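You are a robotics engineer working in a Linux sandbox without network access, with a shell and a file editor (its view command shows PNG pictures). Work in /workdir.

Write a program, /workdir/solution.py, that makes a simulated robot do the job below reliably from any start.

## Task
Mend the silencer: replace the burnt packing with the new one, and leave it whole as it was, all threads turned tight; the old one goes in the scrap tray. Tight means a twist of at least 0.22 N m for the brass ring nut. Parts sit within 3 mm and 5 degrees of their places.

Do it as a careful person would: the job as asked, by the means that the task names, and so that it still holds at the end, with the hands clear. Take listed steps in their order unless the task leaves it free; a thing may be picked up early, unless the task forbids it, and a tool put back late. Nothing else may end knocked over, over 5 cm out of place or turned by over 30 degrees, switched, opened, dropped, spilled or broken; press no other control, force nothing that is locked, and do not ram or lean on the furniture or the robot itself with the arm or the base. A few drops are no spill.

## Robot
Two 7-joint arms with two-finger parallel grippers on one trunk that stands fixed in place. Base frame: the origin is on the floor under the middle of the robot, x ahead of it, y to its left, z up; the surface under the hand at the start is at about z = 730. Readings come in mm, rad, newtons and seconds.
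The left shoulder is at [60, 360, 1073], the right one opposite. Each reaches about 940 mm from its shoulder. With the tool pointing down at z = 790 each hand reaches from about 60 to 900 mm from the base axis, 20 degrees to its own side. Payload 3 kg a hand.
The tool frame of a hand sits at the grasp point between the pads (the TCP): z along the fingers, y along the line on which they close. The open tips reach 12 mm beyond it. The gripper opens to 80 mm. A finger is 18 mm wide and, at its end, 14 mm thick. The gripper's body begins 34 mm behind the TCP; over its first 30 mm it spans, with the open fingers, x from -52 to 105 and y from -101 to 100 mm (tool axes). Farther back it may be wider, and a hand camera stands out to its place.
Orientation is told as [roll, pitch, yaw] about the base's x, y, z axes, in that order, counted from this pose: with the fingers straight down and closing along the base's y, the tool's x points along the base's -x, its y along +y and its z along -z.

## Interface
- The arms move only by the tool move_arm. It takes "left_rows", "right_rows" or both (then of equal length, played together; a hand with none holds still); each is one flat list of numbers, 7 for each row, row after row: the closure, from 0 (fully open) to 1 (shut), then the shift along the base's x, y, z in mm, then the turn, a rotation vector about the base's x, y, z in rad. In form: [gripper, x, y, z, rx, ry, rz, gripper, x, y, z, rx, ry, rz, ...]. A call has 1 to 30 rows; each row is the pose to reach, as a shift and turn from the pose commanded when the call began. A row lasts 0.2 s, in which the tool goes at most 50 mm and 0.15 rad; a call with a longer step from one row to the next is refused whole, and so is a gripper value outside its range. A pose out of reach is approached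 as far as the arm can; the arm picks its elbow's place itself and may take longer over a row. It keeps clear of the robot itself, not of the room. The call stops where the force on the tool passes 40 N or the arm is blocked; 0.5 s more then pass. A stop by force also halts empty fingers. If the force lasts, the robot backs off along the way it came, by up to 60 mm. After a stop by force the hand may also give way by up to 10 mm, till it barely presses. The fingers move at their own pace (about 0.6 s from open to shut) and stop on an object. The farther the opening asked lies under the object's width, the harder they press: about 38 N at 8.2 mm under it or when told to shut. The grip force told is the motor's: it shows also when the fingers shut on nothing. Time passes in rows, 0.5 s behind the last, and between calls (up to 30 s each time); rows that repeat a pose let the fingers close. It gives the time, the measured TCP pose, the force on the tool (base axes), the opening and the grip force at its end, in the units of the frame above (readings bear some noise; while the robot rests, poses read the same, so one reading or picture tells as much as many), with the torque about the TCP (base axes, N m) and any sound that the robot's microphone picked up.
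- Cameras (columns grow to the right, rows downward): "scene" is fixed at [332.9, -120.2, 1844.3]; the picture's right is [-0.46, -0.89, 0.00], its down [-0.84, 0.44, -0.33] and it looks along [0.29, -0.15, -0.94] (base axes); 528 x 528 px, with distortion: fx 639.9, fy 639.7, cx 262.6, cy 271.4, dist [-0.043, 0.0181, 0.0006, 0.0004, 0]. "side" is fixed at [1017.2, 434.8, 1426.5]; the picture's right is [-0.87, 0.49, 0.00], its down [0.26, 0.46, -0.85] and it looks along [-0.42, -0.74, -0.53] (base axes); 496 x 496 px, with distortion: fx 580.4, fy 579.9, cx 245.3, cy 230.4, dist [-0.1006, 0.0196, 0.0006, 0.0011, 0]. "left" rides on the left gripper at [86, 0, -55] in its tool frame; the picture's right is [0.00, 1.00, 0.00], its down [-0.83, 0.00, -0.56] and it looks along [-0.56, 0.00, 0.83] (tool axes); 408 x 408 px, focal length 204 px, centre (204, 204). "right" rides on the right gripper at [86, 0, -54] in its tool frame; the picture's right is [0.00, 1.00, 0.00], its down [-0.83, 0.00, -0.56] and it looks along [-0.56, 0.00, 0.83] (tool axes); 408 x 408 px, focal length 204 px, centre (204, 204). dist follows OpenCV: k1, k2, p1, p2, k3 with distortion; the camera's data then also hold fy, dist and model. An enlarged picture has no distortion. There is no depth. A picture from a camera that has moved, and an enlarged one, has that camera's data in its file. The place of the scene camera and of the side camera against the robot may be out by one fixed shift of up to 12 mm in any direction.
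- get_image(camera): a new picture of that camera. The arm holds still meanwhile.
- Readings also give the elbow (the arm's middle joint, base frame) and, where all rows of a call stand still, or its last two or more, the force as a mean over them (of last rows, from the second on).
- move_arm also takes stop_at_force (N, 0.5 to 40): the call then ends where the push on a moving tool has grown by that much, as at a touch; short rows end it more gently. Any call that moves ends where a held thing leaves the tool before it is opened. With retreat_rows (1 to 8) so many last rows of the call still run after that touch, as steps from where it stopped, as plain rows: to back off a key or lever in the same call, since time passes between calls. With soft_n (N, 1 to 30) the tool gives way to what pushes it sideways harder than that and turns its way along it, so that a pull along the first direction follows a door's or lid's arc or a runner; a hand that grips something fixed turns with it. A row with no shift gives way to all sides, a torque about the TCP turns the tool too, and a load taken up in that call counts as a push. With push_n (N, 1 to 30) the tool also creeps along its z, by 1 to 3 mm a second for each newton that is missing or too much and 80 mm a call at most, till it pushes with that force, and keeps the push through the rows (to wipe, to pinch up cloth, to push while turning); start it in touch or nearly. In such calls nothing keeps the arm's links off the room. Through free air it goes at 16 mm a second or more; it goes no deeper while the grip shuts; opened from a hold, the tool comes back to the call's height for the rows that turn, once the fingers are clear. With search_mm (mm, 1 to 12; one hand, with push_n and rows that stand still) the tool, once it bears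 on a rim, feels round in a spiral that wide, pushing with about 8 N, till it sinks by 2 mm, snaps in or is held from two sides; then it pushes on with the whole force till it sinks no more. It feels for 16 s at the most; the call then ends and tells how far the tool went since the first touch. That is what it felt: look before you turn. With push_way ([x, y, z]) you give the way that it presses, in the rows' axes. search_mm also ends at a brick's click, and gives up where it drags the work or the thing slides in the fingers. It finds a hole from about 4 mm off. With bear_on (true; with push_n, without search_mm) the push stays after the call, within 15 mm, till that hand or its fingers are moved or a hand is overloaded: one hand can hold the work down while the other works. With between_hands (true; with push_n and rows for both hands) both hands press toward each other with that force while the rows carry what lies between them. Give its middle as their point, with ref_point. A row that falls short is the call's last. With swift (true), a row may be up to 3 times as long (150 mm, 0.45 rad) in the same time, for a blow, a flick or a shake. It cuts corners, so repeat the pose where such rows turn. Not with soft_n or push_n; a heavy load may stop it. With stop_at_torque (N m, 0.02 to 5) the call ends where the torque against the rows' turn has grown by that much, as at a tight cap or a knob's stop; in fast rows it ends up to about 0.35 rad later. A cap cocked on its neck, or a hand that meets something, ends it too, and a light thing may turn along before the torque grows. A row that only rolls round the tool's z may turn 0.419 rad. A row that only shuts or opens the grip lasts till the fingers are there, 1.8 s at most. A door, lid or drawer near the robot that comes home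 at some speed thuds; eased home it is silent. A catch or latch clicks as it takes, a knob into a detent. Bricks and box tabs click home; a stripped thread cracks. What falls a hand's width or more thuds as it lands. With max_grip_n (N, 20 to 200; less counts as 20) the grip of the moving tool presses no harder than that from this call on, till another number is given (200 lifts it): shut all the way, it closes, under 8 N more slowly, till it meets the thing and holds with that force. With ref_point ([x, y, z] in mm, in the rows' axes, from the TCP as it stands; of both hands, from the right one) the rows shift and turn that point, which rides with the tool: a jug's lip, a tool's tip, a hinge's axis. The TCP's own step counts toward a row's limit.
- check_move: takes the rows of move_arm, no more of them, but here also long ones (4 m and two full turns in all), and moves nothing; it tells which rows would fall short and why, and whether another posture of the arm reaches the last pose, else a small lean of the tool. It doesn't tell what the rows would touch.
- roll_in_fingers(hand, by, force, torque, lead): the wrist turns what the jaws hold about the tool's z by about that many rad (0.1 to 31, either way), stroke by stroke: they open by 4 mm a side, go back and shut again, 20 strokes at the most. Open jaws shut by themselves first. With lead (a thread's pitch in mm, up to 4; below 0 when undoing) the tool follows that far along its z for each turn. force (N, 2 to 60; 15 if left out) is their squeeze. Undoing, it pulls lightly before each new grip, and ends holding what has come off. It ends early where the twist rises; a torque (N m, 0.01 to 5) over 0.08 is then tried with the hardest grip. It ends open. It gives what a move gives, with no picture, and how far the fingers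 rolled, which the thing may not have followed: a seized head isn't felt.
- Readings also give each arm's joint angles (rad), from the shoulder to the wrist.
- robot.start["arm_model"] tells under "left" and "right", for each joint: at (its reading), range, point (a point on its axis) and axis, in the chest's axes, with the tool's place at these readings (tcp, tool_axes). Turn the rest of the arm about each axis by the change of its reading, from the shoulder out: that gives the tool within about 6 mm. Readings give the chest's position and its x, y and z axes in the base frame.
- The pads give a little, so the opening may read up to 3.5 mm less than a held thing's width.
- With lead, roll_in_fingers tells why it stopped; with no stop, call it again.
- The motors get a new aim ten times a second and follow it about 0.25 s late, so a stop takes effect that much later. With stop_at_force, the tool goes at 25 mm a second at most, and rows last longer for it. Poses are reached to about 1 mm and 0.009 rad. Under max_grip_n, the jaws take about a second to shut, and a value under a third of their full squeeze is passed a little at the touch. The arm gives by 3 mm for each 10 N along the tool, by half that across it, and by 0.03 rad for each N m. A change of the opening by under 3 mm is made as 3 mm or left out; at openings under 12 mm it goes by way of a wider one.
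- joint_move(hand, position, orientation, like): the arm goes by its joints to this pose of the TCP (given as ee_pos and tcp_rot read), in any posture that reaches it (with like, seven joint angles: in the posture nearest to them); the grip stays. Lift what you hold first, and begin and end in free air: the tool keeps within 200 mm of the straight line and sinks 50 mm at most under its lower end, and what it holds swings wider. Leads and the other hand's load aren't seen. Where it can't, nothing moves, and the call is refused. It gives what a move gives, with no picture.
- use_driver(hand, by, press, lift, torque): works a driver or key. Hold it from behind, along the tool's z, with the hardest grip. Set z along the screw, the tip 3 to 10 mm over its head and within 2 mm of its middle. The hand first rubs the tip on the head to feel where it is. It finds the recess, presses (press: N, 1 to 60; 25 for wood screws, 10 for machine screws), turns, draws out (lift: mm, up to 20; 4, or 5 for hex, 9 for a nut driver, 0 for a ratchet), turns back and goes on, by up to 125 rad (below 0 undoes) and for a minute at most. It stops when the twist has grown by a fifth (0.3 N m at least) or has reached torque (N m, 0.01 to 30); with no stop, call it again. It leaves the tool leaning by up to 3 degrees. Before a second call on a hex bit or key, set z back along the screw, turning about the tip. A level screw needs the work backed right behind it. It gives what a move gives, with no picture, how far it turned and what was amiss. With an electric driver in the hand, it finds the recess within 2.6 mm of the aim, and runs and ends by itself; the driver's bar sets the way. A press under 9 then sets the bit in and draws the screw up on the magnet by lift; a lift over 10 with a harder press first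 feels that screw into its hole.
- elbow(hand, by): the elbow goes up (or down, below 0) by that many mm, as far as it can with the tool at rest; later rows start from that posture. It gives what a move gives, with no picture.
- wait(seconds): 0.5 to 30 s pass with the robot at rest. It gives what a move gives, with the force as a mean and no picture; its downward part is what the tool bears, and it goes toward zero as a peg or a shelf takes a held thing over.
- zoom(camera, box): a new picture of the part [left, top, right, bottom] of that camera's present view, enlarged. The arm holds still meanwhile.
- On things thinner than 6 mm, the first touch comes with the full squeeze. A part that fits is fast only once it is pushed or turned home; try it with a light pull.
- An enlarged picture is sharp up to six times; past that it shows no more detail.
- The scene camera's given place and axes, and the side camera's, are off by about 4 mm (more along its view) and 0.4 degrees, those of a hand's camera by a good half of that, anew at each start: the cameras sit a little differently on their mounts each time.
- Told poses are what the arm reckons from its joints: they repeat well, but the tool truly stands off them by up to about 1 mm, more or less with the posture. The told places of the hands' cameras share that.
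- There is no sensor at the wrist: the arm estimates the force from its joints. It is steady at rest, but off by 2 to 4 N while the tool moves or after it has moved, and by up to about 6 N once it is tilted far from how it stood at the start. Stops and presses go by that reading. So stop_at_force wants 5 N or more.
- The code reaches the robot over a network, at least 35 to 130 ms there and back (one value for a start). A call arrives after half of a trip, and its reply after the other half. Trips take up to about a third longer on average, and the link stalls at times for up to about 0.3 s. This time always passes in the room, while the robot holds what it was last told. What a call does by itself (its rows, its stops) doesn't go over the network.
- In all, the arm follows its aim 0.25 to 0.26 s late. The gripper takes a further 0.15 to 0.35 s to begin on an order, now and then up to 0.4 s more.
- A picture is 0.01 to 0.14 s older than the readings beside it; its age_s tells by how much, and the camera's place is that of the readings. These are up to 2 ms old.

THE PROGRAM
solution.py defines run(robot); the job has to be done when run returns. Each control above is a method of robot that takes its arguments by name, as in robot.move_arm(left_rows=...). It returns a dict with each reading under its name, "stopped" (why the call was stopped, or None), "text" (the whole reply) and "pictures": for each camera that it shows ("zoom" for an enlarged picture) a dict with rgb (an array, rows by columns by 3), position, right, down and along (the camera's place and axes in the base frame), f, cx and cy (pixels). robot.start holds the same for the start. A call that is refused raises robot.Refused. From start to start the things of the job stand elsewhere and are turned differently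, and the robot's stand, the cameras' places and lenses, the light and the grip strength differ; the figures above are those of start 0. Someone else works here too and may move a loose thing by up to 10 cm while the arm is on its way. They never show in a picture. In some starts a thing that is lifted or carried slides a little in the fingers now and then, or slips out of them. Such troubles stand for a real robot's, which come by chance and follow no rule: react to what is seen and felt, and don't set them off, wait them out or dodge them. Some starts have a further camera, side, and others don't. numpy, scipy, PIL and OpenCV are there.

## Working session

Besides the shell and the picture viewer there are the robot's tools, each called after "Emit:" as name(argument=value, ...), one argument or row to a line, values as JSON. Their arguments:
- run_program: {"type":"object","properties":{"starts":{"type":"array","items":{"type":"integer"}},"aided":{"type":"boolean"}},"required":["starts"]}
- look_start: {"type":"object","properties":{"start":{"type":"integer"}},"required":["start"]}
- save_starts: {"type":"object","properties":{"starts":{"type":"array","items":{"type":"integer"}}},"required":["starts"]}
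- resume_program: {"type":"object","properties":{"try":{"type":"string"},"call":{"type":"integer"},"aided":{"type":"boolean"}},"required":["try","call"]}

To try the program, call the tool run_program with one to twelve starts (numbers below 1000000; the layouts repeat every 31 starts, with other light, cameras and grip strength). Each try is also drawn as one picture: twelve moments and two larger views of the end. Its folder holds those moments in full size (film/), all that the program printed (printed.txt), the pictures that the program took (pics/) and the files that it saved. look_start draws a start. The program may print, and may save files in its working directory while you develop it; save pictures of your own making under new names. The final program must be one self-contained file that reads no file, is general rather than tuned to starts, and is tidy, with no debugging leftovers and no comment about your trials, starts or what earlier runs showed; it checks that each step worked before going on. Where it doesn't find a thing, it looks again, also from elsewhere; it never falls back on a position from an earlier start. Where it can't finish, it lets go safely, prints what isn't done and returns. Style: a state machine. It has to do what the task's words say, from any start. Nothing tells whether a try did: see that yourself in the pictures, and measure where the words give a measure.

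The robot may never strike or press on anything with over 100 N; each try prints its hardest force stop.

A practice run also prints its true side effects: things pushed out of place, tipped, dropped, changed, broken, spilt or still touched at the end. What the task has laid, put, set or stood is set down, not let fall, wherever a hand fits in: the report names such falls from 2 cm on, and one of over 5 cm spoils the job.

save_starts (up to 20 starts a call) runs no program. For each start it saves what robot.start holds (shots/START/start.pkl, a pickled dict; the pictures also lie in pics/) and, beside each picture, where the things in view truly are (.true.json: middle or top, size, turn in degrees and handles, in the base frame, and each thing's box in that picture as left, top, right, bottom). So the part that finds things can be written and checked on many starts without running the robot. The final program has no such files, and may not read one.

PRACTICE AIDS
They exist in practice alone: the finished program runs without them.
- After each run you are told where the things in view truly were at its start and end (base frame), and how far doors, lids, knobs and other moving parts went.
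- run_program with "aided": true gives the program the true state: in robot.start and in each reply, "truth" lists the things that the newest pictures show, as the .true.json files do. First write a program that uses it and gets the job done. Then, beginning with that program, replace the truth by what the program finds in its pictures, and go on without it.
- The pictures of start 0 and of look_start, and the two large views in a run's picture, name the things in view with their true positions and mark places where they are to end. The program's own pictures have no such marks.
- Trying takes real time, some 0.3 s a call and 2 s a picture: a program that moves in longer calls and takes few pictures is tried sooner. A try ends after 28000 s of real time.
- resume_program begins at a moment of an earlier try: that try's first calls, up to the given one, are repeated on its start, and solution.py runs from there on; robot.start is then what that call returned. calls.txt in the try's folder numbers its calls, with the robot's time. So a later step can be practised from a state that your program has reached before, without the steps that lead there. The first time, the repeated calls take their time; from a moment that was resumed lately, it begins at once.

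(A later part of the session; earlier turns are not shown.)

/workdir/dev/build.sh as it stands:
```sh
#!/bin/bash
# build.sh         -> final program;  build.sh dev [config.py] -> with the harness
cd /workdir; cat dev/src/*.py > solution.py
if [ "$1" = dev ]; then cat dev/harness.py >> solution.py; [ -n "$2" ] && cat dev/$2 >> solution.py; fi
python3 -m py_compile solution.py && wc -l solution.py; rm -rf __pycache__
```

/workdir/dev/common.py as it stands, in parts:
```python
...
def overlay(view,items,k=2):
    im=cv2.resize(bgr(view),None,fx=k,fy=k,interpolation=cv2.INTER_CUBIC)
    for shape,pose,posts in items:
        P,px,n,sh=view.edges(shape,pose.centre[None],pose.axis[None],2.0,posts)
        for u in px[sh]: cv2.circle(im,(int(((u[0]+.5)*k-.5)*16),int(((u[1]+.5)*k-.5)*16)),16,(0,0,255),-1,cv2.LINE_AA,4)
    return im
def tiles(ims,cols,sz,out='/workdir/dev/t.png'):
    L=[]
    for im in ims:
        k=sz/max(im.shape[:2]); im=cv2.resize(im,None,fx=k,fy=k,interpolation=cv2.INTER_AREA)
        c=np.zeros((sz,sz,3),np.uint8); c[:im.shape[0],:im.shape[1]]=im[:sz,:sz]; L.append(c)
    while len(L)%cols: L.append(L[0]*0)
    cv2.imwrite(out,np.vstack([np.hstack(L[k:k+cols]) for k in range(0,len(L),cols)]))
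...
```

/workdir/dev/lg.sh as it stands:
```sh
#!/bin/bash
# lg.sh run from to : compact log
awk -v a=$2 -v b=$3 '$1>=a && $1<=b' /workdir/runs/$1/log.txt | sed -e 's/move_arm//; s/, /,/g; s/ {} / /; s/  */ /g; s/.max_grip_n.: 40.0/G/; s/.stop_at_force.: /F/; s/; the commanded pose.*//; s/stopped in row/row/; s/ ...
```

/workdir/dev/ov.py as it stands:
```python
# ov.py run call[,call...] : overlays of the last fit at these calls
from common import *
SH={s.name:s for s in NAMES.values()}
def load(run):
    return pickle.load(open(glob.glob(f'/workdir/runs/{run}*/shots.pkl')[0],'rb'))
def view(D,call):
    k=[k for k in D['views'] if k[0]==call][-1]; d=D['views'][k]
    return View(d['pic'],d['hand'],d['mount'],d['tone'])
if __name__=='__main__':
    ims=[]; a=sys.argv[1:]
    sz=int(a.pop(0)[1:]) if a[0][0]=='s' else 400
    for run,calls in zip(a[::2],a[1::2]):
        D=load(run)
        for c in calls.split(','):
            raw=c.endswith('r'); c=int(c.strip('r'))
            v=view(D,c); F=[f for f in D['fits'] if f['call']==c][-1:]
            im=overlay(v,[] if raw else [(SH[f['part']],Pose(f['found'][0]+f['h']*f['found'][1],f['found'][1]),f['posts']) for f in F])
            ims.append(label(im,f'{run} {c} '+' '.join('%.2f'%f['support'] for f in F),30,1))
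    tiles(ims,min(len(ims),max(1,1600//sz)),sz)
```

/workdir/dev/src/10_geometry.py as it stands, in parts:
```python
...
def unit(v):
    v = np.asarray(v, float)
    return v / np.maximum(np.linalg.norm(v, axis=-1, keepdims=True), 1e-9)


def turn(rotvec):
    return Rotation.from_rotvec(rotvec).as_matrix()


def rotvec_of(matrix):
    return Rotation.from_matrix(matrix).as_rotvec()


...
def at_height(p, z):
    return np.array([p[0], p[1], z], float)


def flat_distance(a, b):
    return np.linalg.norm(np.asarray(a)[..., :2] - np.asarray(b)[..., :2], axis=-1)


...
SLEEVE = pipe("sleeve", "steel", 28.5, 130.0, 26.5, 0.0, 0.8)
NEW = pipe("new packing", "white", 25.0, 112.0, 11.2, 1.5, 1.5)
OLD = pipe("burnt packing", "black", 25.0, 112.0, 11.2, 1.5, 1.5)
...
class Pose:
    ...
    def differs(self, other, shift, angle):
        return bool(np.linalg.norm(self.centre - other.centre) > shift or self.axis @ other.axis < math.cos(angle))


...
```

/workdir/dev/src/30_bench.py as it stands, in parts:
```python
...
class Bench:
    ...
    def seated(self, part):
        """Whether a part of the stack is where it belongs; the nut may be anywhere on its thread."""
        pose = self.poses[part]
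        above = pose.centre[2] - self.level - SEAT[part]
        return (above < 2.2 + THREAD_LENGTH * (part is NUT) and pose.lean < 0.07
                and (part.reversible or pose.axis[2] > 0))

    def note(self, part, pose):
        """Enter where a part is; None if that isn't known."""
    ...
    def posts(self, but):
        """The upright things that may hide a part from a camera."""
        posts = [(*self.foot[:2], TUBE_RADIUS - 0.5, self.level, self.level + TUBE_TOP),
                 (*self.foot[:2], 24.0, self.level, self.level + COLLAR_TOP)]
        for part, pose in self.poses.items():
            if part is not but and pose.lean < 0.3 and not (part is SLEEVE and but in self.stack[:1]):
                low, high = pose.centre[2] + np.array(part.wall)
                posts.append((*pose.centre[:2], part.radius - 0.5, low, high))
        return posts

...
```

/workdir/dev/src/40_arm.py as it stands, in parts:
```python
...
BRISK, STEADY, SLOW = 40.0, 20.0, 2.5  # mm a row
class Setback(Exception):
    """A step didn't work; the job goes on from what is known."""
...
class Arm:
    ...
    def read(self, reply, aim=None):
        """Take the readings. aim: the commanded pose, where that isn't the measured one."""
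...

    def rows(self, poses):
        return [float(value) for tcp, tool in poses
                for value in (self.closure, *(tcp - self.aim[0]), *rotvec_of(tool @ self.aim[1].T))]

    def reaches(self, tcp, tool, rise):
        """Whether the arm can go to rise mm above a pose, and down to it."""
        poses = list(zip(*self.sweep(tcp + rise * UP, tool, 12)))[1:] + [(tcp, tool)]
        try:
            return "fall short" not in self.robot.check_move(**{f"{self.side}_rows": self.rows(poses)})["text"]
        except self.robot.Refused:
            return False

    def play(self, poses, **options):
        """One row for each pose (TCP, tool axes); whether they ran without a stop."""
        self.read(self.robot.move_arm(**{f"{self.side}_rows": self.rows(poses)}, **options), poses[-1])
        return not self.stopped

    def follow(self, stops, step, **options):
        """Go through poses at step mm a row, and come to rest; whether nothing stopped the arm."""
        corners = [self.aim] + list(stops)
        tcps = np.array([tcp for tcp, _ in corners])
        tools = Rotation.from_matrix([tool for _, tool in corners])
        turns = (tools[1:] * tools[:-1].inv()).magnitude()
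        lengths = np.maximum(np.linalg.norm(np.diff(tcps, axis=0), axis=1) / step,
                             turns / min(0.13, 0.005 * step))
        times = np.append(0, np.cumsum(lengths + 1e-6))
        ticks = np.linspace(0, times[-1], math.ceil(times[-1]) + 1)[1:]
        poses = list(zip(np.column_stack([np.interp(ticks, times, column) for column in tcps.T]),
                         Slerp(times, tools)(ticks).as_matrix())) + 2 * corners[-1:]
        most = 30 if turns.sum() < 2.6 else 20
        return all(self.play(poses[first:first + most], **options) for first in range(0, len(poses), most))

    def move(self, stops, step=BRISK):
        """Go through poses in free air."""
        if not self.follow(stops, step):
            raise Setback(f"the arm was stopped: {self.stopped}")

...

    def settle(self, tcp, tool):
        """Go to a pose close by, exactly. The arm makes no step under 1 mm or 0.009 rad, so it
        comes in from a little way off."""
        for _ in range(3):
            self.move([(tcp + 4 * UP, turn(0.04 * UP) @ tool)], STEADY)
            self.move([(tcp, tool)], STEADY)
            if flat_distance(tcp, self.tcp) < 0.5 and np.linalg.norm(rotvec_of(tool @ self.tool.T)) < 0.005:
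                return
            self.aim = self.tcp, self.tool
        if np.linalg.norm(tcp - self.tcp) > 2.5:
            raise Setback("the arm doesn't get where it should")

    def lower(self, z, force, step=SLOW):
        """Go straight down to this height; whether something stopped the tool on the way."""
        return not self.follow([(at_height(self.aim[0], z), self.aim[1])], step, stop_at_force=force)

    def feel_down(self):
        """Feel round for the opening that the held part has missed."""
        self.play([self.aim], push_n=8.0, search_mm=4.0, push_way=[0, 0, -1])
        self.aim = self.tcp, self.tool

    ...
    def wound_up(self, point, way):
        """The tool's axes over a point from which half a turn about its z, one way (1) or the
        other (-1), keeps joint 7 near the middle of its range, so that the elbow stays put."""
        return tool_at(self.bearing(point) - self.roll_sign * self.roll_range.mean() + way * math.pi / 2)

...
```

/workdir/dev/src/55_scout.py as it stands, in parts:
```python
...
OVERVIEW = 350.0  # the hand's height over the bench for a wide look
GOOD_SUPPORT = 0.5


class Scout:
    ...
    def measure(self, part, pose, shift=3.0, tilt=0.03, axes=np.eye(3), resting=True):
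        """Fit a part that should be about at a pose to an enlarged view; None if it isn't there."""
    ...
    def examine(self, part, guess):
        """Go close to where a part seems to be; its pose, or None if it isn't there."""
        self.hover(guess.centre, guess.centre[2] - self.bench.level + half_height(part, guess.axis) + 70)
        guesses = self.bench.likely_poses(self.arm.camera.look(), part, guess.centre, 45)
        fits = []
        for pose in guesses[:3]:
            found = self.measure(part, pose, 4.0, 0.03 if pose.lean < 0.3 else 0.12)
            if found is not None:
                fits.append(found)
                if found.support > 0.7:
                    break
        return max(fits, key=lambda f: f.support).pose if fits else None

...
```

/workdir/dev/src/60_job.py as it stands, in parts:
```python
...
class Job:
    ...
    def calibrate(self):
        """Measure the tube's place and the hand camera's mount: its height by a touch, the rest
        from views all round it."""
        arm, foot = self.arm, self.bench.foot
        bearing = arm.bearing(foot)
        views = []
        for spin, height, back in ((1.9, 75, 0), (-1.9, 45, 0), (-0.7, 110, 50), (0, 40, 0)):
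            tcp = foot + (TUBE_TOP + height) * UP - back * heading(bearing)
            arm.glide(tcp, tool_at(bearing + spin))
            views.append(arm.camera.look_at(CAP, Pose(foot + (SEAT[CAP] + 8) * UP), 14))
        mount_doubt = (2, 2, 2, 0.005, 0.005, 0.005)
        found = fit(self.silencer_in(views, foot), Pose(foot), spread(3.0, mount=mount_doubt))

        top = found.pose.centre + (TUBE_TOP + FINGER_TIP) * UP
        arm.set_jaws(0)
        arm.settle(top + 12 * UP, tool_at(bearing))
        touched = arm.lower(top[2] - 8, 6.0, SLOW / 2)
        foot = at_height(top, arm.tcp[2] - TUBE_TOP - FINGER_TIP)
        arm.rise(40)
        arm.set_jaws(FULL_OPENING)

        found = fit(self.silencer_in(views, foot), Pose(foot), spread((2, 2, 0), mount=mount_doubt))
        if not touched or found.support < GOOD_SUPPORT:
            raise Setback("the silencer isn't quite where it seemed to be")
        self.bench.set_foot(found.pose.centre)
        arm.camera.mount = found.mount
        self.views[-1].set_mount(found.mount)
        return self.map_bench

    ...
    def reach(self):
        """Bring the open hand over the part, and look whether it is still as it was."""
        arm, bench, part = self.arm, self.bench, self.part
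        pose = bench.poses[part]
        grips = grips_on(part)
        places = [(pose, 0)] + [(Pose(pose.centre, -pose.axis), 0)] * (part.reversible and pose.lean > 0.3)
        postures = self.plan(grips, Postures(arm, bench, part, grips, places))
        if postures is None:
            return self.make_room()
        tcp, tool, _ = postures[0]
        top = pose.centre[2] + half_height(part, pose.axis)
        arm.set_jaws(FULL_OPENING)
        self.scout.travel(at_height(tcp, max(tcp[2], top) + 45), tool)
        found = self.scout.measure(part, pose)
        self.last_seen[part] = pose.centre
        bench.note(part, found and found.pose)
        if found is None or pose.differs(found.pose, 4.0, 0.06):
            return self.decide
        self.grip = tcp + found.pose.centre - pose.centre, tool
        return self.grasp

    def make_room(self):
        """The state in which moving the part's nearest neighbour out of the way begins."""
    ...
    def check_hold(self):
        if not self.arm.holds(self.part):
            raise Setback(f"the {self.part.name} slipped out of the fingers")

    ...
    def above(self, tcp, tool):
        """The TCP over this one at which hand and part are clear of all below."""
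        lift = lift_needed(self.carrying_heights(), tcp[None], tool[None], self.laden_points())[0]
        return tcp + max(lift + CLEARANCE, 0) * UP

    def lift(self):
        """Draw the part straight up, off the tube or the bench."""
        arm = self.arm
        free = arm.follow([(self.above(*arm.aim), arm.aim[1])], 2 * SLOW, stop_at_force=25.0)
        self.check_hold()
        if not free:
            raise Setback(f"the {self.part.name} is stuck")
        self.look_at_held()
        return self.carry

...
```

View /workdir/dev/t.png

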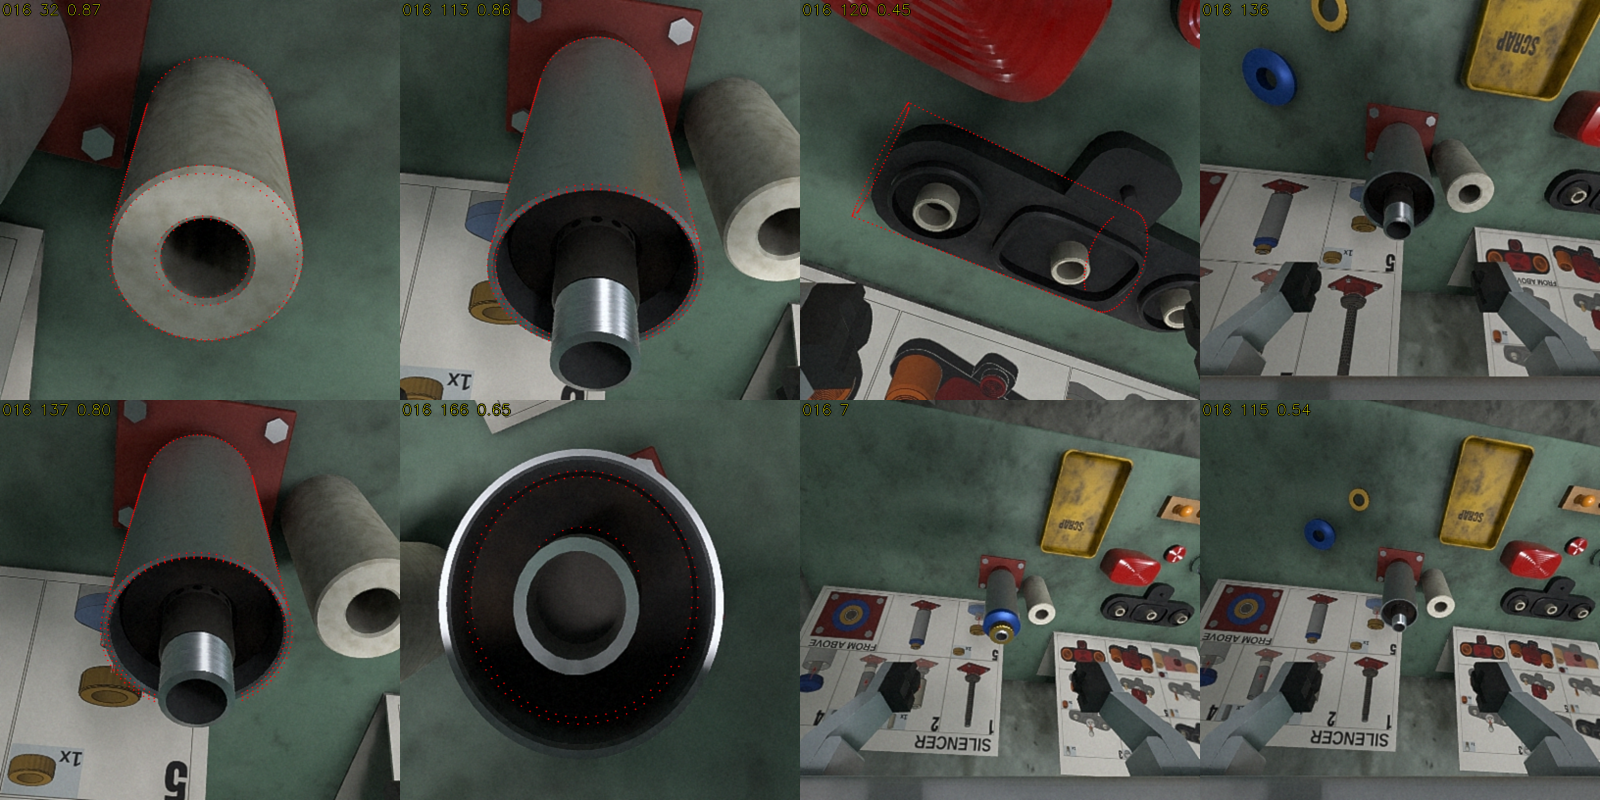

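```bash
cd /workdir/dev; cat > ed.py <<'EOF'
def sub(f,a,b,n=1):
    f='/workdir/dev/src/'+f; s=open(f).read(); assert s.count(a)>=1,(f,a); open(f,'w').write(s.replace(a,b,n))
def cut(f,a,b,new):
    f='/workdir/dev/src/'+f; s=open(f).read(); i=s.index(a); j=s.index(b,i) if b else len(s); open(f,'w').write(s[:i]+new+s[j:])
EOF
python3 - <<'EOF'
from ed import *
f='40_arm.py'
cut(f,'    def rows(','    def reaches(','''    def rows(self, poses):
        """The rows for poses (TCP, tool axes); their turns may run on past half a turn."""
        rows, last = [], np.zeros(3)
        for tcp, tool in poses:
            rotvec = rotvec_of(tool @ self.aim[1].T)
            last = min(rotvec, rotvec - 2 * math.pi * unit(rotvec), key=lambda v: np.linalg.norm(v - last))
            rows += [float(value) for value in (self.closure, *(tcp - self.aim[0]), *last)]
        return rows

''')
sub(f,'''        most = 30 if turns.sum() < 2.6 else 20
        return all(self.play(poses[first:first + most], **options) for first in range(0, len(poses), most))''',
'''        return all(self.play(poses[first:first + 30], **options) for first in range(0, len(poses), 30))''')
cut(f,'    def settle(','    def feel_down(','''    def settle(self, tcp, tool):
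        """Go to a pose close by, as exactly as the arm can."""
        for _ in range(3):
            self.move([(tcp, tool)], STEADY / 2)
            if flat_distance(tcp, self.tcp) < 0.9 and np.linalg.norm(rotvec_of(tool @ self.tool.T)) < 0.01:
                return
            self.aim = self.tcp, self.tool
        if np.linalg.norm(tcp - self.tcp) > 2.5:
            raise Setback("the arm doesn't get where it should")

    def slide(self, z, force, step=SLOW):
        """Go straight up or down to this height; whether something stopped the tool on the way."""
        tcp, tool = self.aim
        if self.follow([(at_height(tcp, z), tool)], step, stop_at_force=force):
            return False
        if "row's line" in self.stopped:
            self.aim = at_height(tcp, self.tcp[2]), tool
        return True

''')
sub(f,'''way * math.pi / 2)''','''way * 1.8)''')
sub(f,'from which half a turn about','from which half a turn and more about')
f='60_job.py'
sub(f,'arm.lower(','arm.slide(',9)
sub(f,'''        free = arm.follow([(self.above(*arm.aim), arm.aim[1])], 2 * SLOW, stop_at_force=25.0)
        self.check_hold()
        if not free:''','''        stuck = arm.slide(self.above(*arm.aim)[2], 25.0, 2 * SLOW)
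        self.check_hold()
        if stuck:''')
sub(f,'''        found = self.scout.measure(part, pose)
        self.last_seen[part] = pose.centre
        bench.note(part, found and found.pose)
        if found is None or pose.differs(found.pose, 4.0, 0.06):
            return self.decide
        self.grip = tcp + found.pose.centre - pose.centre, tool
''','''        self.last_seen[part] = pose.centre
        if not (part in bench.stack and bench.seated(part)):
            found = self.scout.measure(part, pose)
            bench.note(part, found and found.pose)
            if found is None or pose.differs(found.pose, 4.0, 0.06):
                return self.decide
        self.grip = tcp + bench.poses[part].centre - pose.centre, tool
''')
f='30_bench.py'
sub(f,'''            if part is not but and pose.lean < 0.3 and not (part is SLEEVE and but in self.stack[:1]):''',
'''            nested = but is not None and SLEEVE in (part, but) and {part, but} & {OLD, NEW} and part in self.stack
            if part is not but and pose.lean < 0.3 and not nested:''')
f='55_scout.py'
sub(f,'''                if found.support > 0.7:
                    break
        return max(fits, key=lambda f: f.support).pose if fits else None''','''                if found.support > 0.8:
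                    break
        best = max(fits, key=lambda f: f.support, default=None)
        return best.pose if best and best.support > SURE_SUPPORT else None''')
sub(f,'GOOD_SUPPORT = 0.5\n','GOOD_SUPPORT, SURE_SUPPORT = 0.5, 0.65  # for a part that is expected, and for one that is sought\n')
EOF
./build.sh dev; cat > t8.py <<'EOF'
from ov import *
D=load('016'); v=view(D,32)
im=overlay(v,[],3); im2=overlay(v,[(NEW,Pose(np.array([776.2,-178.1,786.3])),())],3)
tiles([im[400:1150,250:1000],im2[400:1150,250:1000]],2,750)
EOF
python3 t8.py
```

```text
1716 solution.py
```

View /workdir/dev/t.png

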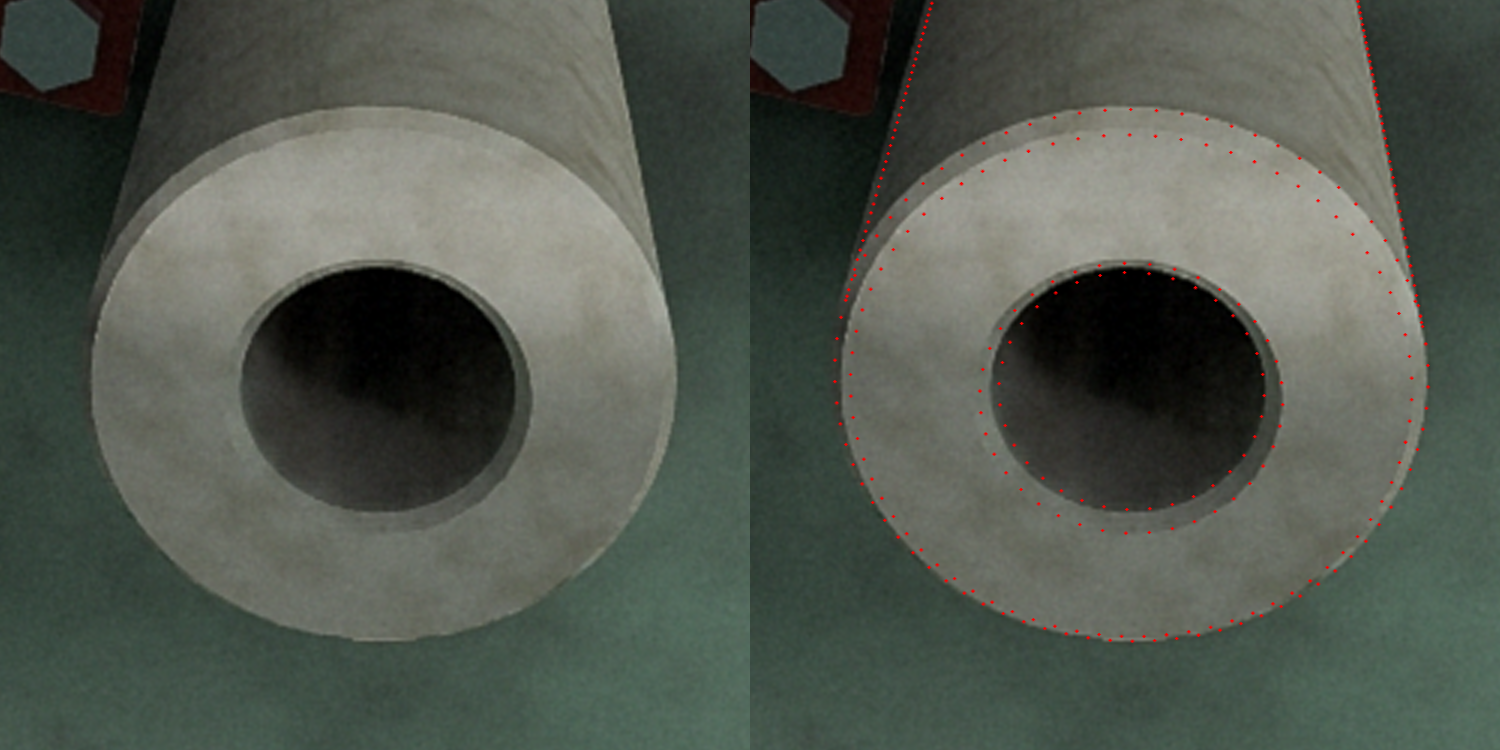

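Emit:
run_program(
  starts=[0,9,5,16],
  aided=true,
)

```text
start 0: the program ran to its end; ended at 694 s after 241 calls; force stops 0; side effects: none; picture: runs/017_start0/film.png
truly, at the start (base frame, mm): new packing middle [776.0, -177.0, 786.0], turned -21.0 degrees; silencer sleeve middle [760.0, -255.0, 832.0], turned -90.0 degrees; blue end cap middle [760.0, -255.0, 900.0], turned -90.0 degrees; brass ring nut middle [760.0, -255.0, 918.0], turned -90.0 degrees; scrap tray top [605.0, -138.0, 734.0], turned -90.0 degrees; large white bulb middle [580.0, 133.0, 757.0], turned -90.0 degrees; small orange bulb middle [580.0, 85.0, 754.0], turned -90.0 degrees; small orange bulb middle [580.0, 37.0, 754.0], turned -90.0 degrees; wide red lens middle [695.0, 0.0, 757.0], turned -90.0 degrees; round orange lens middle [605.0, 250.0, 754.0], turned -90.0 degrees; red reflector button middle [660.0, 93.0, 737.0], turned -90.0 degrees; bulb rack middle [580.0, 85.0, 737.0], turned -90.0 degrees; chrome reflector bowl middle [670.0, 165.0, 741.0], turned -90.0 degrees; round orange lens middle [705.0, 250.0, 754.0], turned -90.0 degrees; black lamp housing middle [785.0, 115.0, 744.0], turned -90.0 degrees; scrap tray middle [605.0, -138.0, 747.0], turned -90.0 degrees
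truly, at the end (base frame, mm): new packing middle [760.0, -255.0, 831.0], turned -62.0 degrees; silencer sleeve middle [760.0, -255.0, 832.0], turned -96.0 degrees; blue end cap middle [760.0, -255.0, 900.0], turned -87.0 degrees; brass ring nut middle [760.0, -255.0, 918.0], turned -59.0 degrees; burnt packing middle [606.0, -137.0, 790.0], turned -172.0 degrees; scrap tray top [605.0, -138.0, 734.0], turned -90.0 degrees
116 SLID burnt packing [-35.0, 0.0, 25.0] [-38.0, 0.0, 24.0] at [ 627. -486.  786.] tilt 0 release
159 SLID new packing [-0.0, 0.0, 50.0] [-0.0, 0.0, 62.0] at [ 760. -255.  831.] tilt 0 release
180 SLID silencer sleeve [1.0, 0.0, 57.0] [1.0, 0.0, 61.0] at [ 760. -255.  832.] tilt 0 release
199 SLID blue end cap [-0.0, -0.0, 3.0] [-0.0, 0.0, 10.0] at [ 760. -255.  900.] tilt 0 release
The silencer is mended, its nut is tight, and the burnt packing is in the tray.
t 694.0 calls 241 cpu 47 setbacks 0

start 9: the program ran to its end; ended at 692 s after 237 calls; force stops 0; side effects: none; picture: runs/017_start9/film.png
truly, at the start (base frame, mm): new packing middle [880.0, 170.0, 786.0], turned 67.0 degrees; silencer sleeve middle [824.0, 251.0, 832.0], turned -45.0 degrees; blue end cap middle [824.0, 251.0, 900.0], turned -45.0 degrees; brass ring nut middle [824.0, 251.0, 918.0], turned -45.0 degrees; scrap tray top [664.0, 208.0, 734.0], turned -62.0 degrees; large white bulb middle [422.0, 398.0, 757.0], turned -45.0 degrees; round orange lens middle [428.0, 569.0, 754.0], turned -45.0 degrees; small orange bulb middle [456.0, 364.0, 754.0], turned -45.0 degrees; round orange lens middle [357.0, 499.0, 754.0], turned -45.0 degrees; wide red lens middle [598.0, 385.0, 757.0], turned -45.0 degrees
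truly, at the end (base frame, mm): new packing middle [823.0, 251.0, 831.0], turned 42.0 degrees; silencer sleeve middle [824.0, 251.0, 832.0], turned -42.0 degrees; blue end cap middle [824.0, 251.0, 900.0], turned 25.0 degrees; brass ring nut middle [824.0, 251.0, 918.0], turned 57.0 degrees; burnt packing middle [660.0, 204.0, 790.0], turned 129.0 degrees; scrap tray top [664.0, 208.0, 734.0], turned -62.0 degrees
65 SLID blue end cap [2.0, 0.0, 12.0] [1.0, 0.0, 9.0] at [745.  86. 741.] tilt 0 release
176 SLID silencer sleeve [21.0, -0.0, 55.0] [21.0, 0.0, 59.0] at [824. 251. 832.] tilt 0 release
195 SLID blue end cap [1.0, -0.0, 4.0] [2.0, -0.0, 11.0] at [824. 251. 900.] tilt 0 release
The silencer is mended, its nut is tight, and the burnt packing is in the tray.
t 691.8 calls 237 cpu 42 setbacks 0

start 5: the program ran to its end; ended at 674 s after 238 calls; force stops 0; side effects: none; picture: runs/017_start5/film.png
truly, at the start (base frame, mm): new packing middle [805.0, -169.0, 786.0], turned 89.0 degrees; silencer sleeve middle [760.0, -305.0, 832.0], turned -90.0 degrees; blue end cap middle [760.0, -305.0, 900.0], turned -90.0 degrees; brass ring nut middle [760.0, -305.0, 918.0], turned -90.0 degrees; scrap tray top [634.0, -279.0, 734.0], turned -91.0 degrees; small orange bulb middle [580.0, -13.0, 754.0], turned -90.0 degrees; small orange bulb middle [580.0, 35.0, 754.0], turned -90.0 degrees; large white bulb middle [580.0, 83.0, 757.0], turned -90.0 degrees; wide red lens middle [695.0, -50.0, 757.0], turned -90.0 degrees; bulb rack middle [580.0, 35.0, 737.0], turned -90.0 degrees; red reflector button middle [660.0, 43.0, 737.0], turned -90.0 degrees; chrome reflector bowl middle [670.0, 115.0, 741.0], turned -90.0 degrees;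 round orange lens middle [605.0, 200.0, 754.0], turned -90.0 degrees; round orange lens middle [705.0, 200.0, 754.0], turned -90.0 degrees; black lamp housing middle [785.0, 65.0, 744.0], turned -90.0 degrees
truly, at the end (base frame, mm): new packing middle [760.0, -306.0, 831.0], turned 80.0 degrees; silencer sleeve middle [760.0, -305.0, 832.0], turned -80.0 degrees; blue end cap middle [760.0, -305.0, 900.0], turned 176.0 degrees; brass ring nut middle [760.0, -305.0, 918.0], turned -64.0 degrees; burnt packing middle [635.0, -278.0, 790.0], turned -177.0 degrees; scrap tray top [634.0, -279.0, 734.0], turned -91.0 degrees
43 SLID brass ring nut [1.0, -0.0, 6.0] [1.0, 1.0, 9.0] at [ 731. -416.  838.] tilt 0 carry
156 SLID new packing [10.0, 0.0, 50.0] [13.0, -1.0, 62.0] at [ 760. -306.  831.] tilt 0 release
177 SLID silencer sleeve [1.0, 1.0, 57.0] [1.0, 1.0, 62.0] at [ 760. -305.  832.] tilt 0 release
196 SLID blue end cap [-1.0, 0.0, 3.0] [-1.0, 0.0, 11.0] at [ 760. -305.  900.] tilt 0 release
The silencer is mended, its nut is tight, and the burnt packing is in the tray.
t 674.4 calls 238 cpu 46 setbacks 0

start 16: the program ran to its end; ended at 680 s after 237 calls; force stops 0; side effects: none; picture: runs/017_start16/film.png
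truly, at the start (base frame, mm): new packing middle [890.0, -168.0, 786.0], turned -176.0 degrees; silencer sleeve middle [760.0, -255.0, 832.0], turned -90.0 degrees; blue end cap middle [760.0, -255.0, 900.0], turned -90.0 degrees; brass ring nut middle [760.0, -255.0, 918.0], turned -90.0 degrees; scrap tray top [648.0, -153.0, 734.0], turned -89.0 degrees; small orange bulb middle [580.0, 37.0, 754.0], turned -90.0 degrees; small orange bulb middle [580.0, 85.0, 754.0], turned -90.0 degrees; large white bulb middle [580.0, 133.0, 757.0], turned -90.0 degrees; bulb rack middle [580.0, 85.0, 737.0], turned -90.0 degrees; wide red lens middle [695.0, 0.0, 757.0], turned -90.0 degrees; red reflector button middle [660.0, 93.0, 737.0], turned -90.0 degrees; round orange lens middle [605.0, 250.0, 754.0], turned -90.0 degrees; chrome reflector bowl middle [670.0, 165.0, 741.0], turned -90.0 degrees
truly, at the end (base frame, mm): new packing middle [760.0, -255.0, 831.0], turned -152.0 degrees; silencer sleeve middle [760.0, -255.0, 832.0], turned -84.0 degrees; blue end cap middle [760.0, -255.0, 900.0], turned -92.0 degrees; brass ring nut middle [760.0, -255.0, 918.0], turned 146.0 degrees; burnt packing middle [649.0, -149.0, 790.0], turned -157.0 degrees; scrap tray top [648.0, -153.0, 734.0], turned -89.0 degrees
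153 SLID new packing [22.0, -1.0, 44.0] [28.0, -2.0, 56.0] at [ 761. -255.  831.] tilt 0 release
174 SLID silencer sleeve [-0.0, -1.0, 56.0] [0.0, -1.0, 60.0] at [ 760. -255.  832.] tilt 0 release
193 SLID blue end cap [-0.0, -1.0, 1.0] [-0.0, -1.0, 9.0] at [ 760. -255.  900.] tilt 0 release
The silencer is mended, its nut is tight, and the burnt packing is in the tray.
t 679.7 calls 237 cpu 44 setbacks 0
```

```bash
/workdir/dev/lg.sh 017_start0 96 245 150 | grep -v " 1 {G}\|== decide" | sed 's/ q7.*el \[[^]]*\]//' | cut -c1-140
```

```text
99 313s 24 [760.5,-256.2,932.5] [0.0,0.949,2.768] F [1.1,1.0,1.8] w 79.3 
99 313s == grasp burnt packing tray
101 316s 3 [760.4,-256.3,932.4] [0.0,0.949,2.767] F [1.2,0.9,1.8] w 72.3 
102 319s 14 {F7.0} [760.5,-255.9,875.0] [0.0,0.949,2.767] F [1.9,0.8,1.0] w 72.3 
103 321s == lift burnt packing tray
104 328s 30 {F25.0} [760.5,-256.6,1021.9] [0.002,0.949,2.768] F [1.2,1.4,-0.7] w 49.6 
105 330s 7 {F25.0} [760.6,-256.2,1046.3] [0.0,0.949,2.767] F [1.4,2.4,0.1] w 49.6 
106 330s fit burnt packing sup 0.89 n 195 [761.4,-257.2,1003.4] lean 1.7 ERR [1.4,-1.2,1.4] 0 tint 1.00
106 330s == carry burnt packing tray
108 335s 22 [606.6,-138.4,884.1] [0.003,0.918,1.437] F [0.7,0.2,0.8] w 49.6 
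108 335s == align burnt packing tray
109 335s fit burnt packing sup 0.82 n 199 [606.7,-138.3,841.4] lean 0.6 ERR [-0.3,-2.3,1.4] 2 tint 0.93
110 335s == carry burnt packing bench
112 343s 27 [624.1,-489.6,884.0] [-0.009,0.927,0.81] F [0.4,-0.9,-0.3] w 49.6 
112 343s == align burnt packing bench
113 343s fit burnt packing sup 0.83 n 199 [624.5,-490.6,841.1] lean 0.5 ERR [-0.5,-1.6,1.1] 1 tint 1.00
114 344s 3 [623.7,-489.3,883.9] [-0.003,0.918,0.813] F [0.1,-0.9,-0.2] w 49.6 
114 344s == set_down burnt packing bench
115 350s 26 {F7.0} [624.4,-489.0,830.6] [0.0,0.923,0.815] F [1.9,-2.3,0.0] w 49.6 row 25: TOUCH
115 350s == release burnt packing bench
116 351s !! SLID burnt packing [-35.0,0.0,25.0] [-38.0,0.0,24.0] at [ 627. -486. 786.] tilt 0 release
117 353s 8 [623.9,-489.3,880.5] [-0.002,0.923,0.815] F [0.9,-1.1,-0.9] w 71.6 
118 353s fit burnt packing sup 0.78 n 225 [627.3,-487.4,787.3] lean 0.5 ERR [0.3,-1.4,1.3] 0 tint 0.97
118 353s fit burnt packing sup 0.80 n 225 [627.0,-487.2,787.3] lean 0.0 ERR [-0.0,-1.2,1.3] 0 tint 0.92
118 353s == reach burnt packing tray
122 362s 14 [627.8,-487.2,888.2] [0.004,0.005,-0.217] F [0.5,0.2,0.7] w 79.6 
123 362s fit burnt packing sup 0.79 n 347 [626.5,-487.5,786.8] lean 0.1 ERR [-0.5,-1.5,0.8] 0 tint 0.93
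123 362s fit burnt packing sup 0.78 n 347 [626.5,-487.5,786.7] lean 0.0 ERR [-0.5,-1.5,0.7] 0 tint 0.94
123 362s == grasp burnt packing tray
125 365s 3 [627.9,-487.1,888.2] [0.004,0.005,-0.215] F [0.4,0.2,0.7] w 71.6 
126 366s 3 [625.8,-487.6,888.1] [0.002,-0.003,-0.223] F [0.2,0.3,-0.6] w 71.6 
127 369s 14 {F7.0} [625.5,-487.7,830.9] [0.002,-0.003,-0.223] F [-0.6,1.2,0.0] w 71.6 
128 371s == lift burnt packing tray
129 374s 13 {F25.0} [625.6,-488.2,885.6] [0.002,-0.003,-0.223] F [0.2,-0.9,-2.0] w 49.2 
130 374s fit burnt packing sup 0.75 n 272 [626.4,-488.8,841.3] lean 0.4 ERR [0.4,-0.8,0.3] 0 tint 0.99
130 374s == carry burnt packing tray
132 381s 27 [604.6,-137.9,885.0] [-0.002,0.002,0.305] F [1.5,-1.1,-0.7] w 49.2 
132 381s == align burnt packing tray
133 381s fit burnt packing sup 0.72 n 272 [605.2,-138.4,840.8] lean 0.3 ERR [0.2,-1.4,0.8] 0 tint 0.85
135 384s 3 [604.6,-138.0,885.0] [-0.002,0.002,0.305] F [1.5,-1.2,-0.6] w 49.2 
136 385s 3 [604.9,-136.9,885.0] [-0.014,0.002,0.305] F [0.5,0.3,-0.6] w 49.2 
136 385s == set_down burnt packing tray
137 390s 24 {F7.0} [605.9,-136.9,834.7] [-0.011,0.002,0.306] F [-0.3,-1.0,4.9] w 49.2 
137 390s == release burnt packing tray
139 394s 8 [605.5,-136.8,881.3] [-0.014,0.001,0.306] F [1.6,-0.8,-0.9] w 72.2 
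140 394s fit burnt packing sup 0.86 n 341 [606.4,-138.7,790.8] lean 0.2 ERR [0.4,-1.7,0.8] 0 tint 0.87
140 394s fit burnt packing sup 0.83 n 341 [606.4,-138.7,790.7] lean 0.0 ERR [0.4,-1.7,0.7] 0 tint 0.86
140 394s == reach new packing tube
144 400s 9 [775.3,-178.3,888.2] [-0.002,-0.002,0.77] F [-0.3,1.3,0.5] w 80.0 
145 400s fit new packing sup 0.95 n 345 [775.7,-178.8,787.5] lean 0.2 ERR [-0.3,-1.8,1.5] 0 tint 0.75
145 400s fit new packing sup 0.93 n 345 [775.7,-178.9,787.4] lean 0.0 ERR [-0.3,-1.9,1.4] 0 tint 0.74
145 400s == grasp new packing tube
147 402s 3 [775.2,-178.2,888.2] [-0.002,-0.002,0.77] F [-0.3,1.3,0.6] w 72.0 
148 406s 13 {F7.0} [776.0,-178.4,835.3] [-0.002,-0.003,0.77] F [1.1,0.6,0.8] w 72.0 
149 408s == lift new packing tube
150 411s 13 {F25.0} [775.5,-178.6,889.4] [-0.002,-0.003,0.77] F [0.9,0.6,-1.7] w 49.7 
151 411s fit new packing sup 0.93 n 290 [776.3,-179.3,840.5] lean 0.2 ERR [0.3,-1.3,0.5] 0 tint 0.62
151 411s == carry new packing tube
153 415s 15 [760.2,-254.7,1050.8] [-0.007,-0.004,0.059] F [0.9,0.7,-1.4] w 49.7 
153 415s == align new packing tube
154 415s fit new packing sup 0.92 n 289 [760.6,-256.1,1002.1] lean 0.3 ERR [-0.4,-1.1,1.1] 0 tint 0.85
155 417s 3 [760.3,-254.7,1050.7] [-0.007,-0.004,0.059] F [0.9,0.7,-1.4] w 49.7 
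155 417s == set_down new packing tube
156 423s 30 {F7.0} [759.9,-254.7,976.7] [-0.007,-0.004,0.059] F [-0.5,-0.2,-0.4] w 49.7 
157 430s 30 {F7.0} [759.7,-254.8,902.8] [-0.007,-0.004,0.059] F [1.4,0.8,-0.6] w 49.7 
158 432s 6 {F7.0} [759.5,-254.9,893.1] [-0.007,-0.004,0.059] F [1.5,0.4,0.1] w 49.7 
158 432s == release new packing tube
159 433s !! SLID new packing [-0.0,0.0,50.0] [-0.0,0.0,62.0] at [ 760. -255. 831.] tilt 0 release
160 435s 8 [759.8,-254.5,943.3] [-0.007,-0.004,0.059] F [1.4,0.5,0.0] w 71.7 
161 435s fit new packing sup 0.92 n 308 [760.0,-256.1,832.4] lean 0.1 ERR [-0.0,-1.1,1.4] 0 tint 0.93
161 435s fit new packing sup 0.90 n 308 [760.0,-256.1,832.3] lean 0.0 ERR [-0.0,-1.1,1.3] 0 tint 0.93
161 435s == reach sleeve tube
165 440s 7 [611.9,-261.8,904.6] [-0.004,-0.002,0.176] F [-0.2,-1.0,-0.4] w 79.8 
166 440s fit sleeve sup 0.93 n 419 [612.2,-262.3,795.0] lean 0.1 ERR [0.2,-1.3,0.0] 0 tint 0.95
166 440s fit sleeve sup 0.92 n 419 [612.3,-262.4,795.0] lean 0.0 ERR [0.3,-1.4,0.0] 0 tint 0.95
166 440s == grasp sleeve tube
168 443s 3 [612.0,-261.8,904.6] [-0.004,-0.002,0.174] F [-0.2,-1.0,-0.5] w 79.8 
169 446s 13 {F7.0} [612.4,-262.1,851.6] [-0.004,-0.002,0.174] F [2.0,0.9,0.8] w 79.8 
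170 448s == lift sleeve tube
171 451s 13 {F25.0} [611.9,-262.4,906.7] [-0.005,-0.002,0.174] F [0.4,-0.1,-2.0] w 56.6 
172 451s fit sleeve sup 0.92 n 357 [612.4,-263.4,849.9] lean 0.3 ERR [0.4,-1.4,-0.1] 0 tint 0.71
172 451s == carry sleeve tube
174 456s 16 [759.4,-254.5,1067.6] [-0.014,-0.005,0.105] F [0.6,0.2,-1.6] w 56.6 
174 456s == align sleeve tube
175 456s fit sleeve sup 0.90 n 358 [759.7,-255.9,1010.9] lean 0.4 ERR [0.7,-0.9,-0.1] 0 tint 0.82
176 457s 3 [760.4,-254.9,1067.1] [-0.014,-0.005,0.103] F [0.3,0.6,-1.3] w 56.6 
176 457s == set_down sleeve tube
177 464s 30 {F7.0} [759.6,-255.0,992.7] [-0.014,-0.005,0.105] F [0.2,0.0,-1.1] w 56.6 
178 470s 30 {F7.0} [760.1,-254.9,918.0] [-0.012,-0.005,0.105] F [0.6,0.1,-0.2] w 56.6 
179 473s 12 {F7.0} [760.3,-254.7,892.9] [-0.012,-0.004,0.105] F [1.0,1.2,-0.3] w 56.6 
179 473s == release sleeve tube
180 474s !! SLID silencer sleeve [1.0,0.0,57.0] [1.0,0.0,61.0] at [ 760. -255. 832.] tilt 0 release
181 477s 8 [760.1,-254.9,943.0] [-0.012,-0.005,0.105] F [-0.4,0.9,-1.8] w 78.7 
182 477s fit sleeve sup 0.88 n 378 [760.2,-256.1,832.1] lean 0.2 ERR [0.2,-1.1,0.1] 0 tint 0.88
182 477s fit sleeve sup 0.87 n 377 [760.3,-256.1,832.2] lean 0.0 ERR [0.3,-1.1,0.2] 0 tint 0.87
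182 477s == reach end cap tube
186 483s 11 [707.7,-417.5,797.0] [-0.005,0.0,-0.089] F [0.5,0.6,0.2] w 78.7 
187 483s fit end cap sup 0.94 n 185 [708.0,-418.0,741.8] lean 0.0 ERR [0.0,-1.0,0.8] 0 tint 1.00
187 483s fit end cap sup 0.56 n 246 [708.1,-418.0,744.7] lean 180.0 ERR [0.1,-1.0,3.7] 0 tint 1.00
187 483s fit end cap sup 0.94 n 185 [708.0,-418.0,741.8] lean 0.0 ERR [0.0,-1.0,0.8] 0 tint 1.00
187 483s == grasp end cap tube
189 485s 3 [707.7,-417.4,797.2] [-0.005,0.0,-0.089] F [0.5,0.7,0.1] w 78.7 
190 488s 13 {F7.0} [708.1,-417.5,743.7] [-0.005,0.0,-0.089] F [0.3,0.1,0.0] w 78.7 
191 490s == lift end cap tube
192 493s 13 {F25.0} [708.1,-417.9,797.5] [-0.005,0.0,-0.091] F [0.2,1.3,-0.9] w 56.5 
193 493s fit end cap sup 0.75 n 172 [707.9,-418.9,795.0] lean 0.4 ERR [-0.1,-0.9,0.0] 0 tint 0.82
193 493s == carry end cap tube
195 498s 17 [760.4,-254.8,959.6] [-0.011,0.007,0.07] F [1.1,0.6,-1.5] w 56.5 
195 498s == align end cap tube
196 498s fit end cap sup 0.72 n 169 [760.8,-255.6,957.2] lean 0.2 ERR [0.8,-0.6,0.2] 1 tint 0.85
197 499s 3 [760.3,-254.9,959.6] [-0.011,0.007,0.07] F [1.0,0.6,-1.4] w 56.5 
197 499s == set_down end cap tube
198 504s 22 {F7.0} [759.8,-254.9,909.7] [-0.016,0.012,0.07] F [1.0,0.7,-0.6] w 56.5 
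198 504s == release end cap tube
199 506s !! SLID blue end cap [-0.0,-0.0,3.0] [-0.0,0.0,10.0] at [ 760. -255. 900.] tilt 0 release
200 508s 8 [760.2,-255.2,959.5] [-0.016,0.012,0.07] F [1.5,0.3,-0.6] w 79.5 
201 508s fit end cap sup 0.95 n 131 [760.7,-255.7,900.3] lean 0.1 ERR [0.7,-0.7,0.3] 0 tint 1.00
201 508s fit end cap sup 0.61 n 209 [760.7,-255.7,903.2] lean 179.9 ERR [0.7,-0.7,3.2] 0 tint 1.00
201 508s fit end cap sup 0.93 n 133 [760.6,-255.7,900.3] lean 0.0 ERR [0.6,-0.7,0.3] 0 tint 1.00
201 508s == reach ring nut tube
205 514s 10 [636.8,-345.7,789.2] [-0.005,0.0,0.026] F [0.3,0.6,-0.6] w 79.5 
206 514s fit ring nut sup 0.84 n 163 [637.5,-345.9,737.4] lean 0.8 ERR [0.5,-0.9,0.4] 0 tint 1.00
206 514s fit ring nut sup 0.82 n 163 [637.1,-345.9,737.7] lean 0.0 ERR [0.1,-0.9,0.7] 0 tint 1.00
206 514s == grasp ring nut tube
208 516s 3 [636.6,-345.7,789.3] [-0.005,0.0,0.017] F [-0.1,0.5,-0.9] w 57.5 
209 519s 12 {F7.0} [637.0,-345.9,743.5] [-0.005,0.0,0.017] F [0.4,0.8,1.1] w 57.5 
210 521s == lift ring nut tube
211 524s 13 {F25.0} [637.2,-345.5,797.6] [-0.005,0.0,0.017] F [0.0,0.7,-1.7] w 34.6 
212 524s fit ring nut sup 0.87 n 115 [636.8,-346.7,791.7] lean 0.3 ERR [-0.2,-0.7,0.7] 0 tint 1.00
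212 524s == carry ring nut tube
214 528s 16 [760.5,-254.4,958.9] [-0.012,0.003,0.044] F [0.7,-0.1,-0.5] w 34.6 
214 528s == align ring nut tube
215 528s fit ring nut sup 0.88 n 112 [760.3,-255.3,952.9] lean 0.4 ERR [0.3,-1.3,0.9] 0 tint 1.00
216 530s 3 [760.4,-254.4,958.9] [-0.013,0.003,0.042] F [0.6,-0.1,-0.3] w 34.6 
216 530s == set_down ring nut tube
217 534s 15 {F7.0} [760.4,-255.2,930.6] [-0.01,0.002,0.044] F [-1.5,-0.4,4.7] w 34.6 
217 534s == release ring nut tube
219 538s 8 [760.1,-254.8,976.7] [-0.01,0.002,0.044] F [0.1,0.4,-0.7] w 57.6 
220 538s fit ring nut sup 0.82 n 163 [759.9,-256.4,924.8] lean 0.5 ERR [-0.1,-1.4,0.8] 0 tint 0.96
220 538s fit ring nut sup 0.80 n 163 [759.7,-256.4,925.0] lean 0.0 ERR [-0.3,-1.4,1.0] 0 tint 0.93
220 538s == tighten ring nut tube
221 543s 23 [759.9,-255.7,962.7] [-0.007,0.0,2.728] F [0.5,0.2,0.0] w 57.6 
223 546s 10 {F10.0} [760.4,-256.0,927.6] [-0.007,0.0,2.728] F [-0.4,1.0,0.3] w 57.6 
224 548s 3 [760.5,-256.0,927.7] [-0.007,0.0,2.728] F [-0.4,1.0,0.3] w 57.6 
225 592s roll_in_fingers 0 {'hand': 'right','by': 12.566370614359172,'force': 30,'lead': 1.5,'torque': 0.38} [760.2,-255.9,926.0] [0.007,-0.
226 598s 27 [759.7,-255.7,931.1] [0.002,0.0,2.732] F [-0.5,0.2,-0.5] w 53.5 
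227 599s 3 [759.5,-255.8,927.4] [0.002,0.0,2.732] F [0.1,0.7,0.2] w 53.5 
228 643s roll_in_fingers 0 {'hand': 'right','by': 12.566370614359172,'force': 30,'lead': 1.5,'torque': 0.38} [760.4,-255.2,923.9] [0.007,-0.
229 649s 27 [760.5,-256.6,931.8] [0.0,0.002,2.735] F [1.3,0.1,0.4] w 53.6 
230 650s 3 [760.5,-256.7,928.2] [0.0,0.002,2.735] F [1.0,0.8,0.5] w 53.6 
231 664s roll_in_fingers 0 {'hand': 'right','by': 12.566370614359172,'force': 30,'lead': 1.5,'torque': 0.38} [760.6,-255.7,928.1] [0.0,0.002
232 666s 5 [760.6,-255.7,931.3] [0.0,0.004,2.73] F [-0.4,0.8,-1.8] w 52.5 
233 667s 3 [760.4,-255.9,927.4] [0.0,0.004,2.73] F [0.3,1.2,1.0] w 52.5 
234 681s roll_in_fingers 0 {'hand': 'right','by': 12.566370614359172,'force': 30,'lead': 1.5,'torque': 0.38} [760.4,-255.4,927.3] [0.0,0.002
236 684s 7 [760.7,-255.1,972.2] [0.0,0.002,2.382] F [-0.5,0.6,-0.5] w 80.0 
237 684s fit ring nut sup 0.79 n 141 [760.5,-256.3,918.6] lean 1.2 ERR [0.5,-1.3,0.6] 0 tint 0.83
237 684s fit ring nut sup 0.78 n 163 [760.9,-256.6,919.2] lean 0.0 ERR [0.9,-1.6,1.2] 0 tint 0.83
237 684s == inspect ring nut tube
238 689s 18 [605.6,-138.5,979.9] [0.0,0.0,0.38] F [0.4,0.7,-1.2] w 80.0 
239 689s fit burnt packing sup 0.79 n 361 [606.3,-138.7,792.1] lean 0.2 ERR [0.3,-1.7,2.1] 0 tint 0.88
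239 689s fit burnt packing sup 0.72 n 361 [606.4,-138.7,791.9] lean 0.0 ERR [0.4,-1.7,1.9] 0 tint 0.87
240 689s == finish ring nut tube
241 694s 13 [329.9,-199.6,1179.6] [0.0,0.002,0.0] F [0.7,-0.2,-0.5] w 80.0 
```

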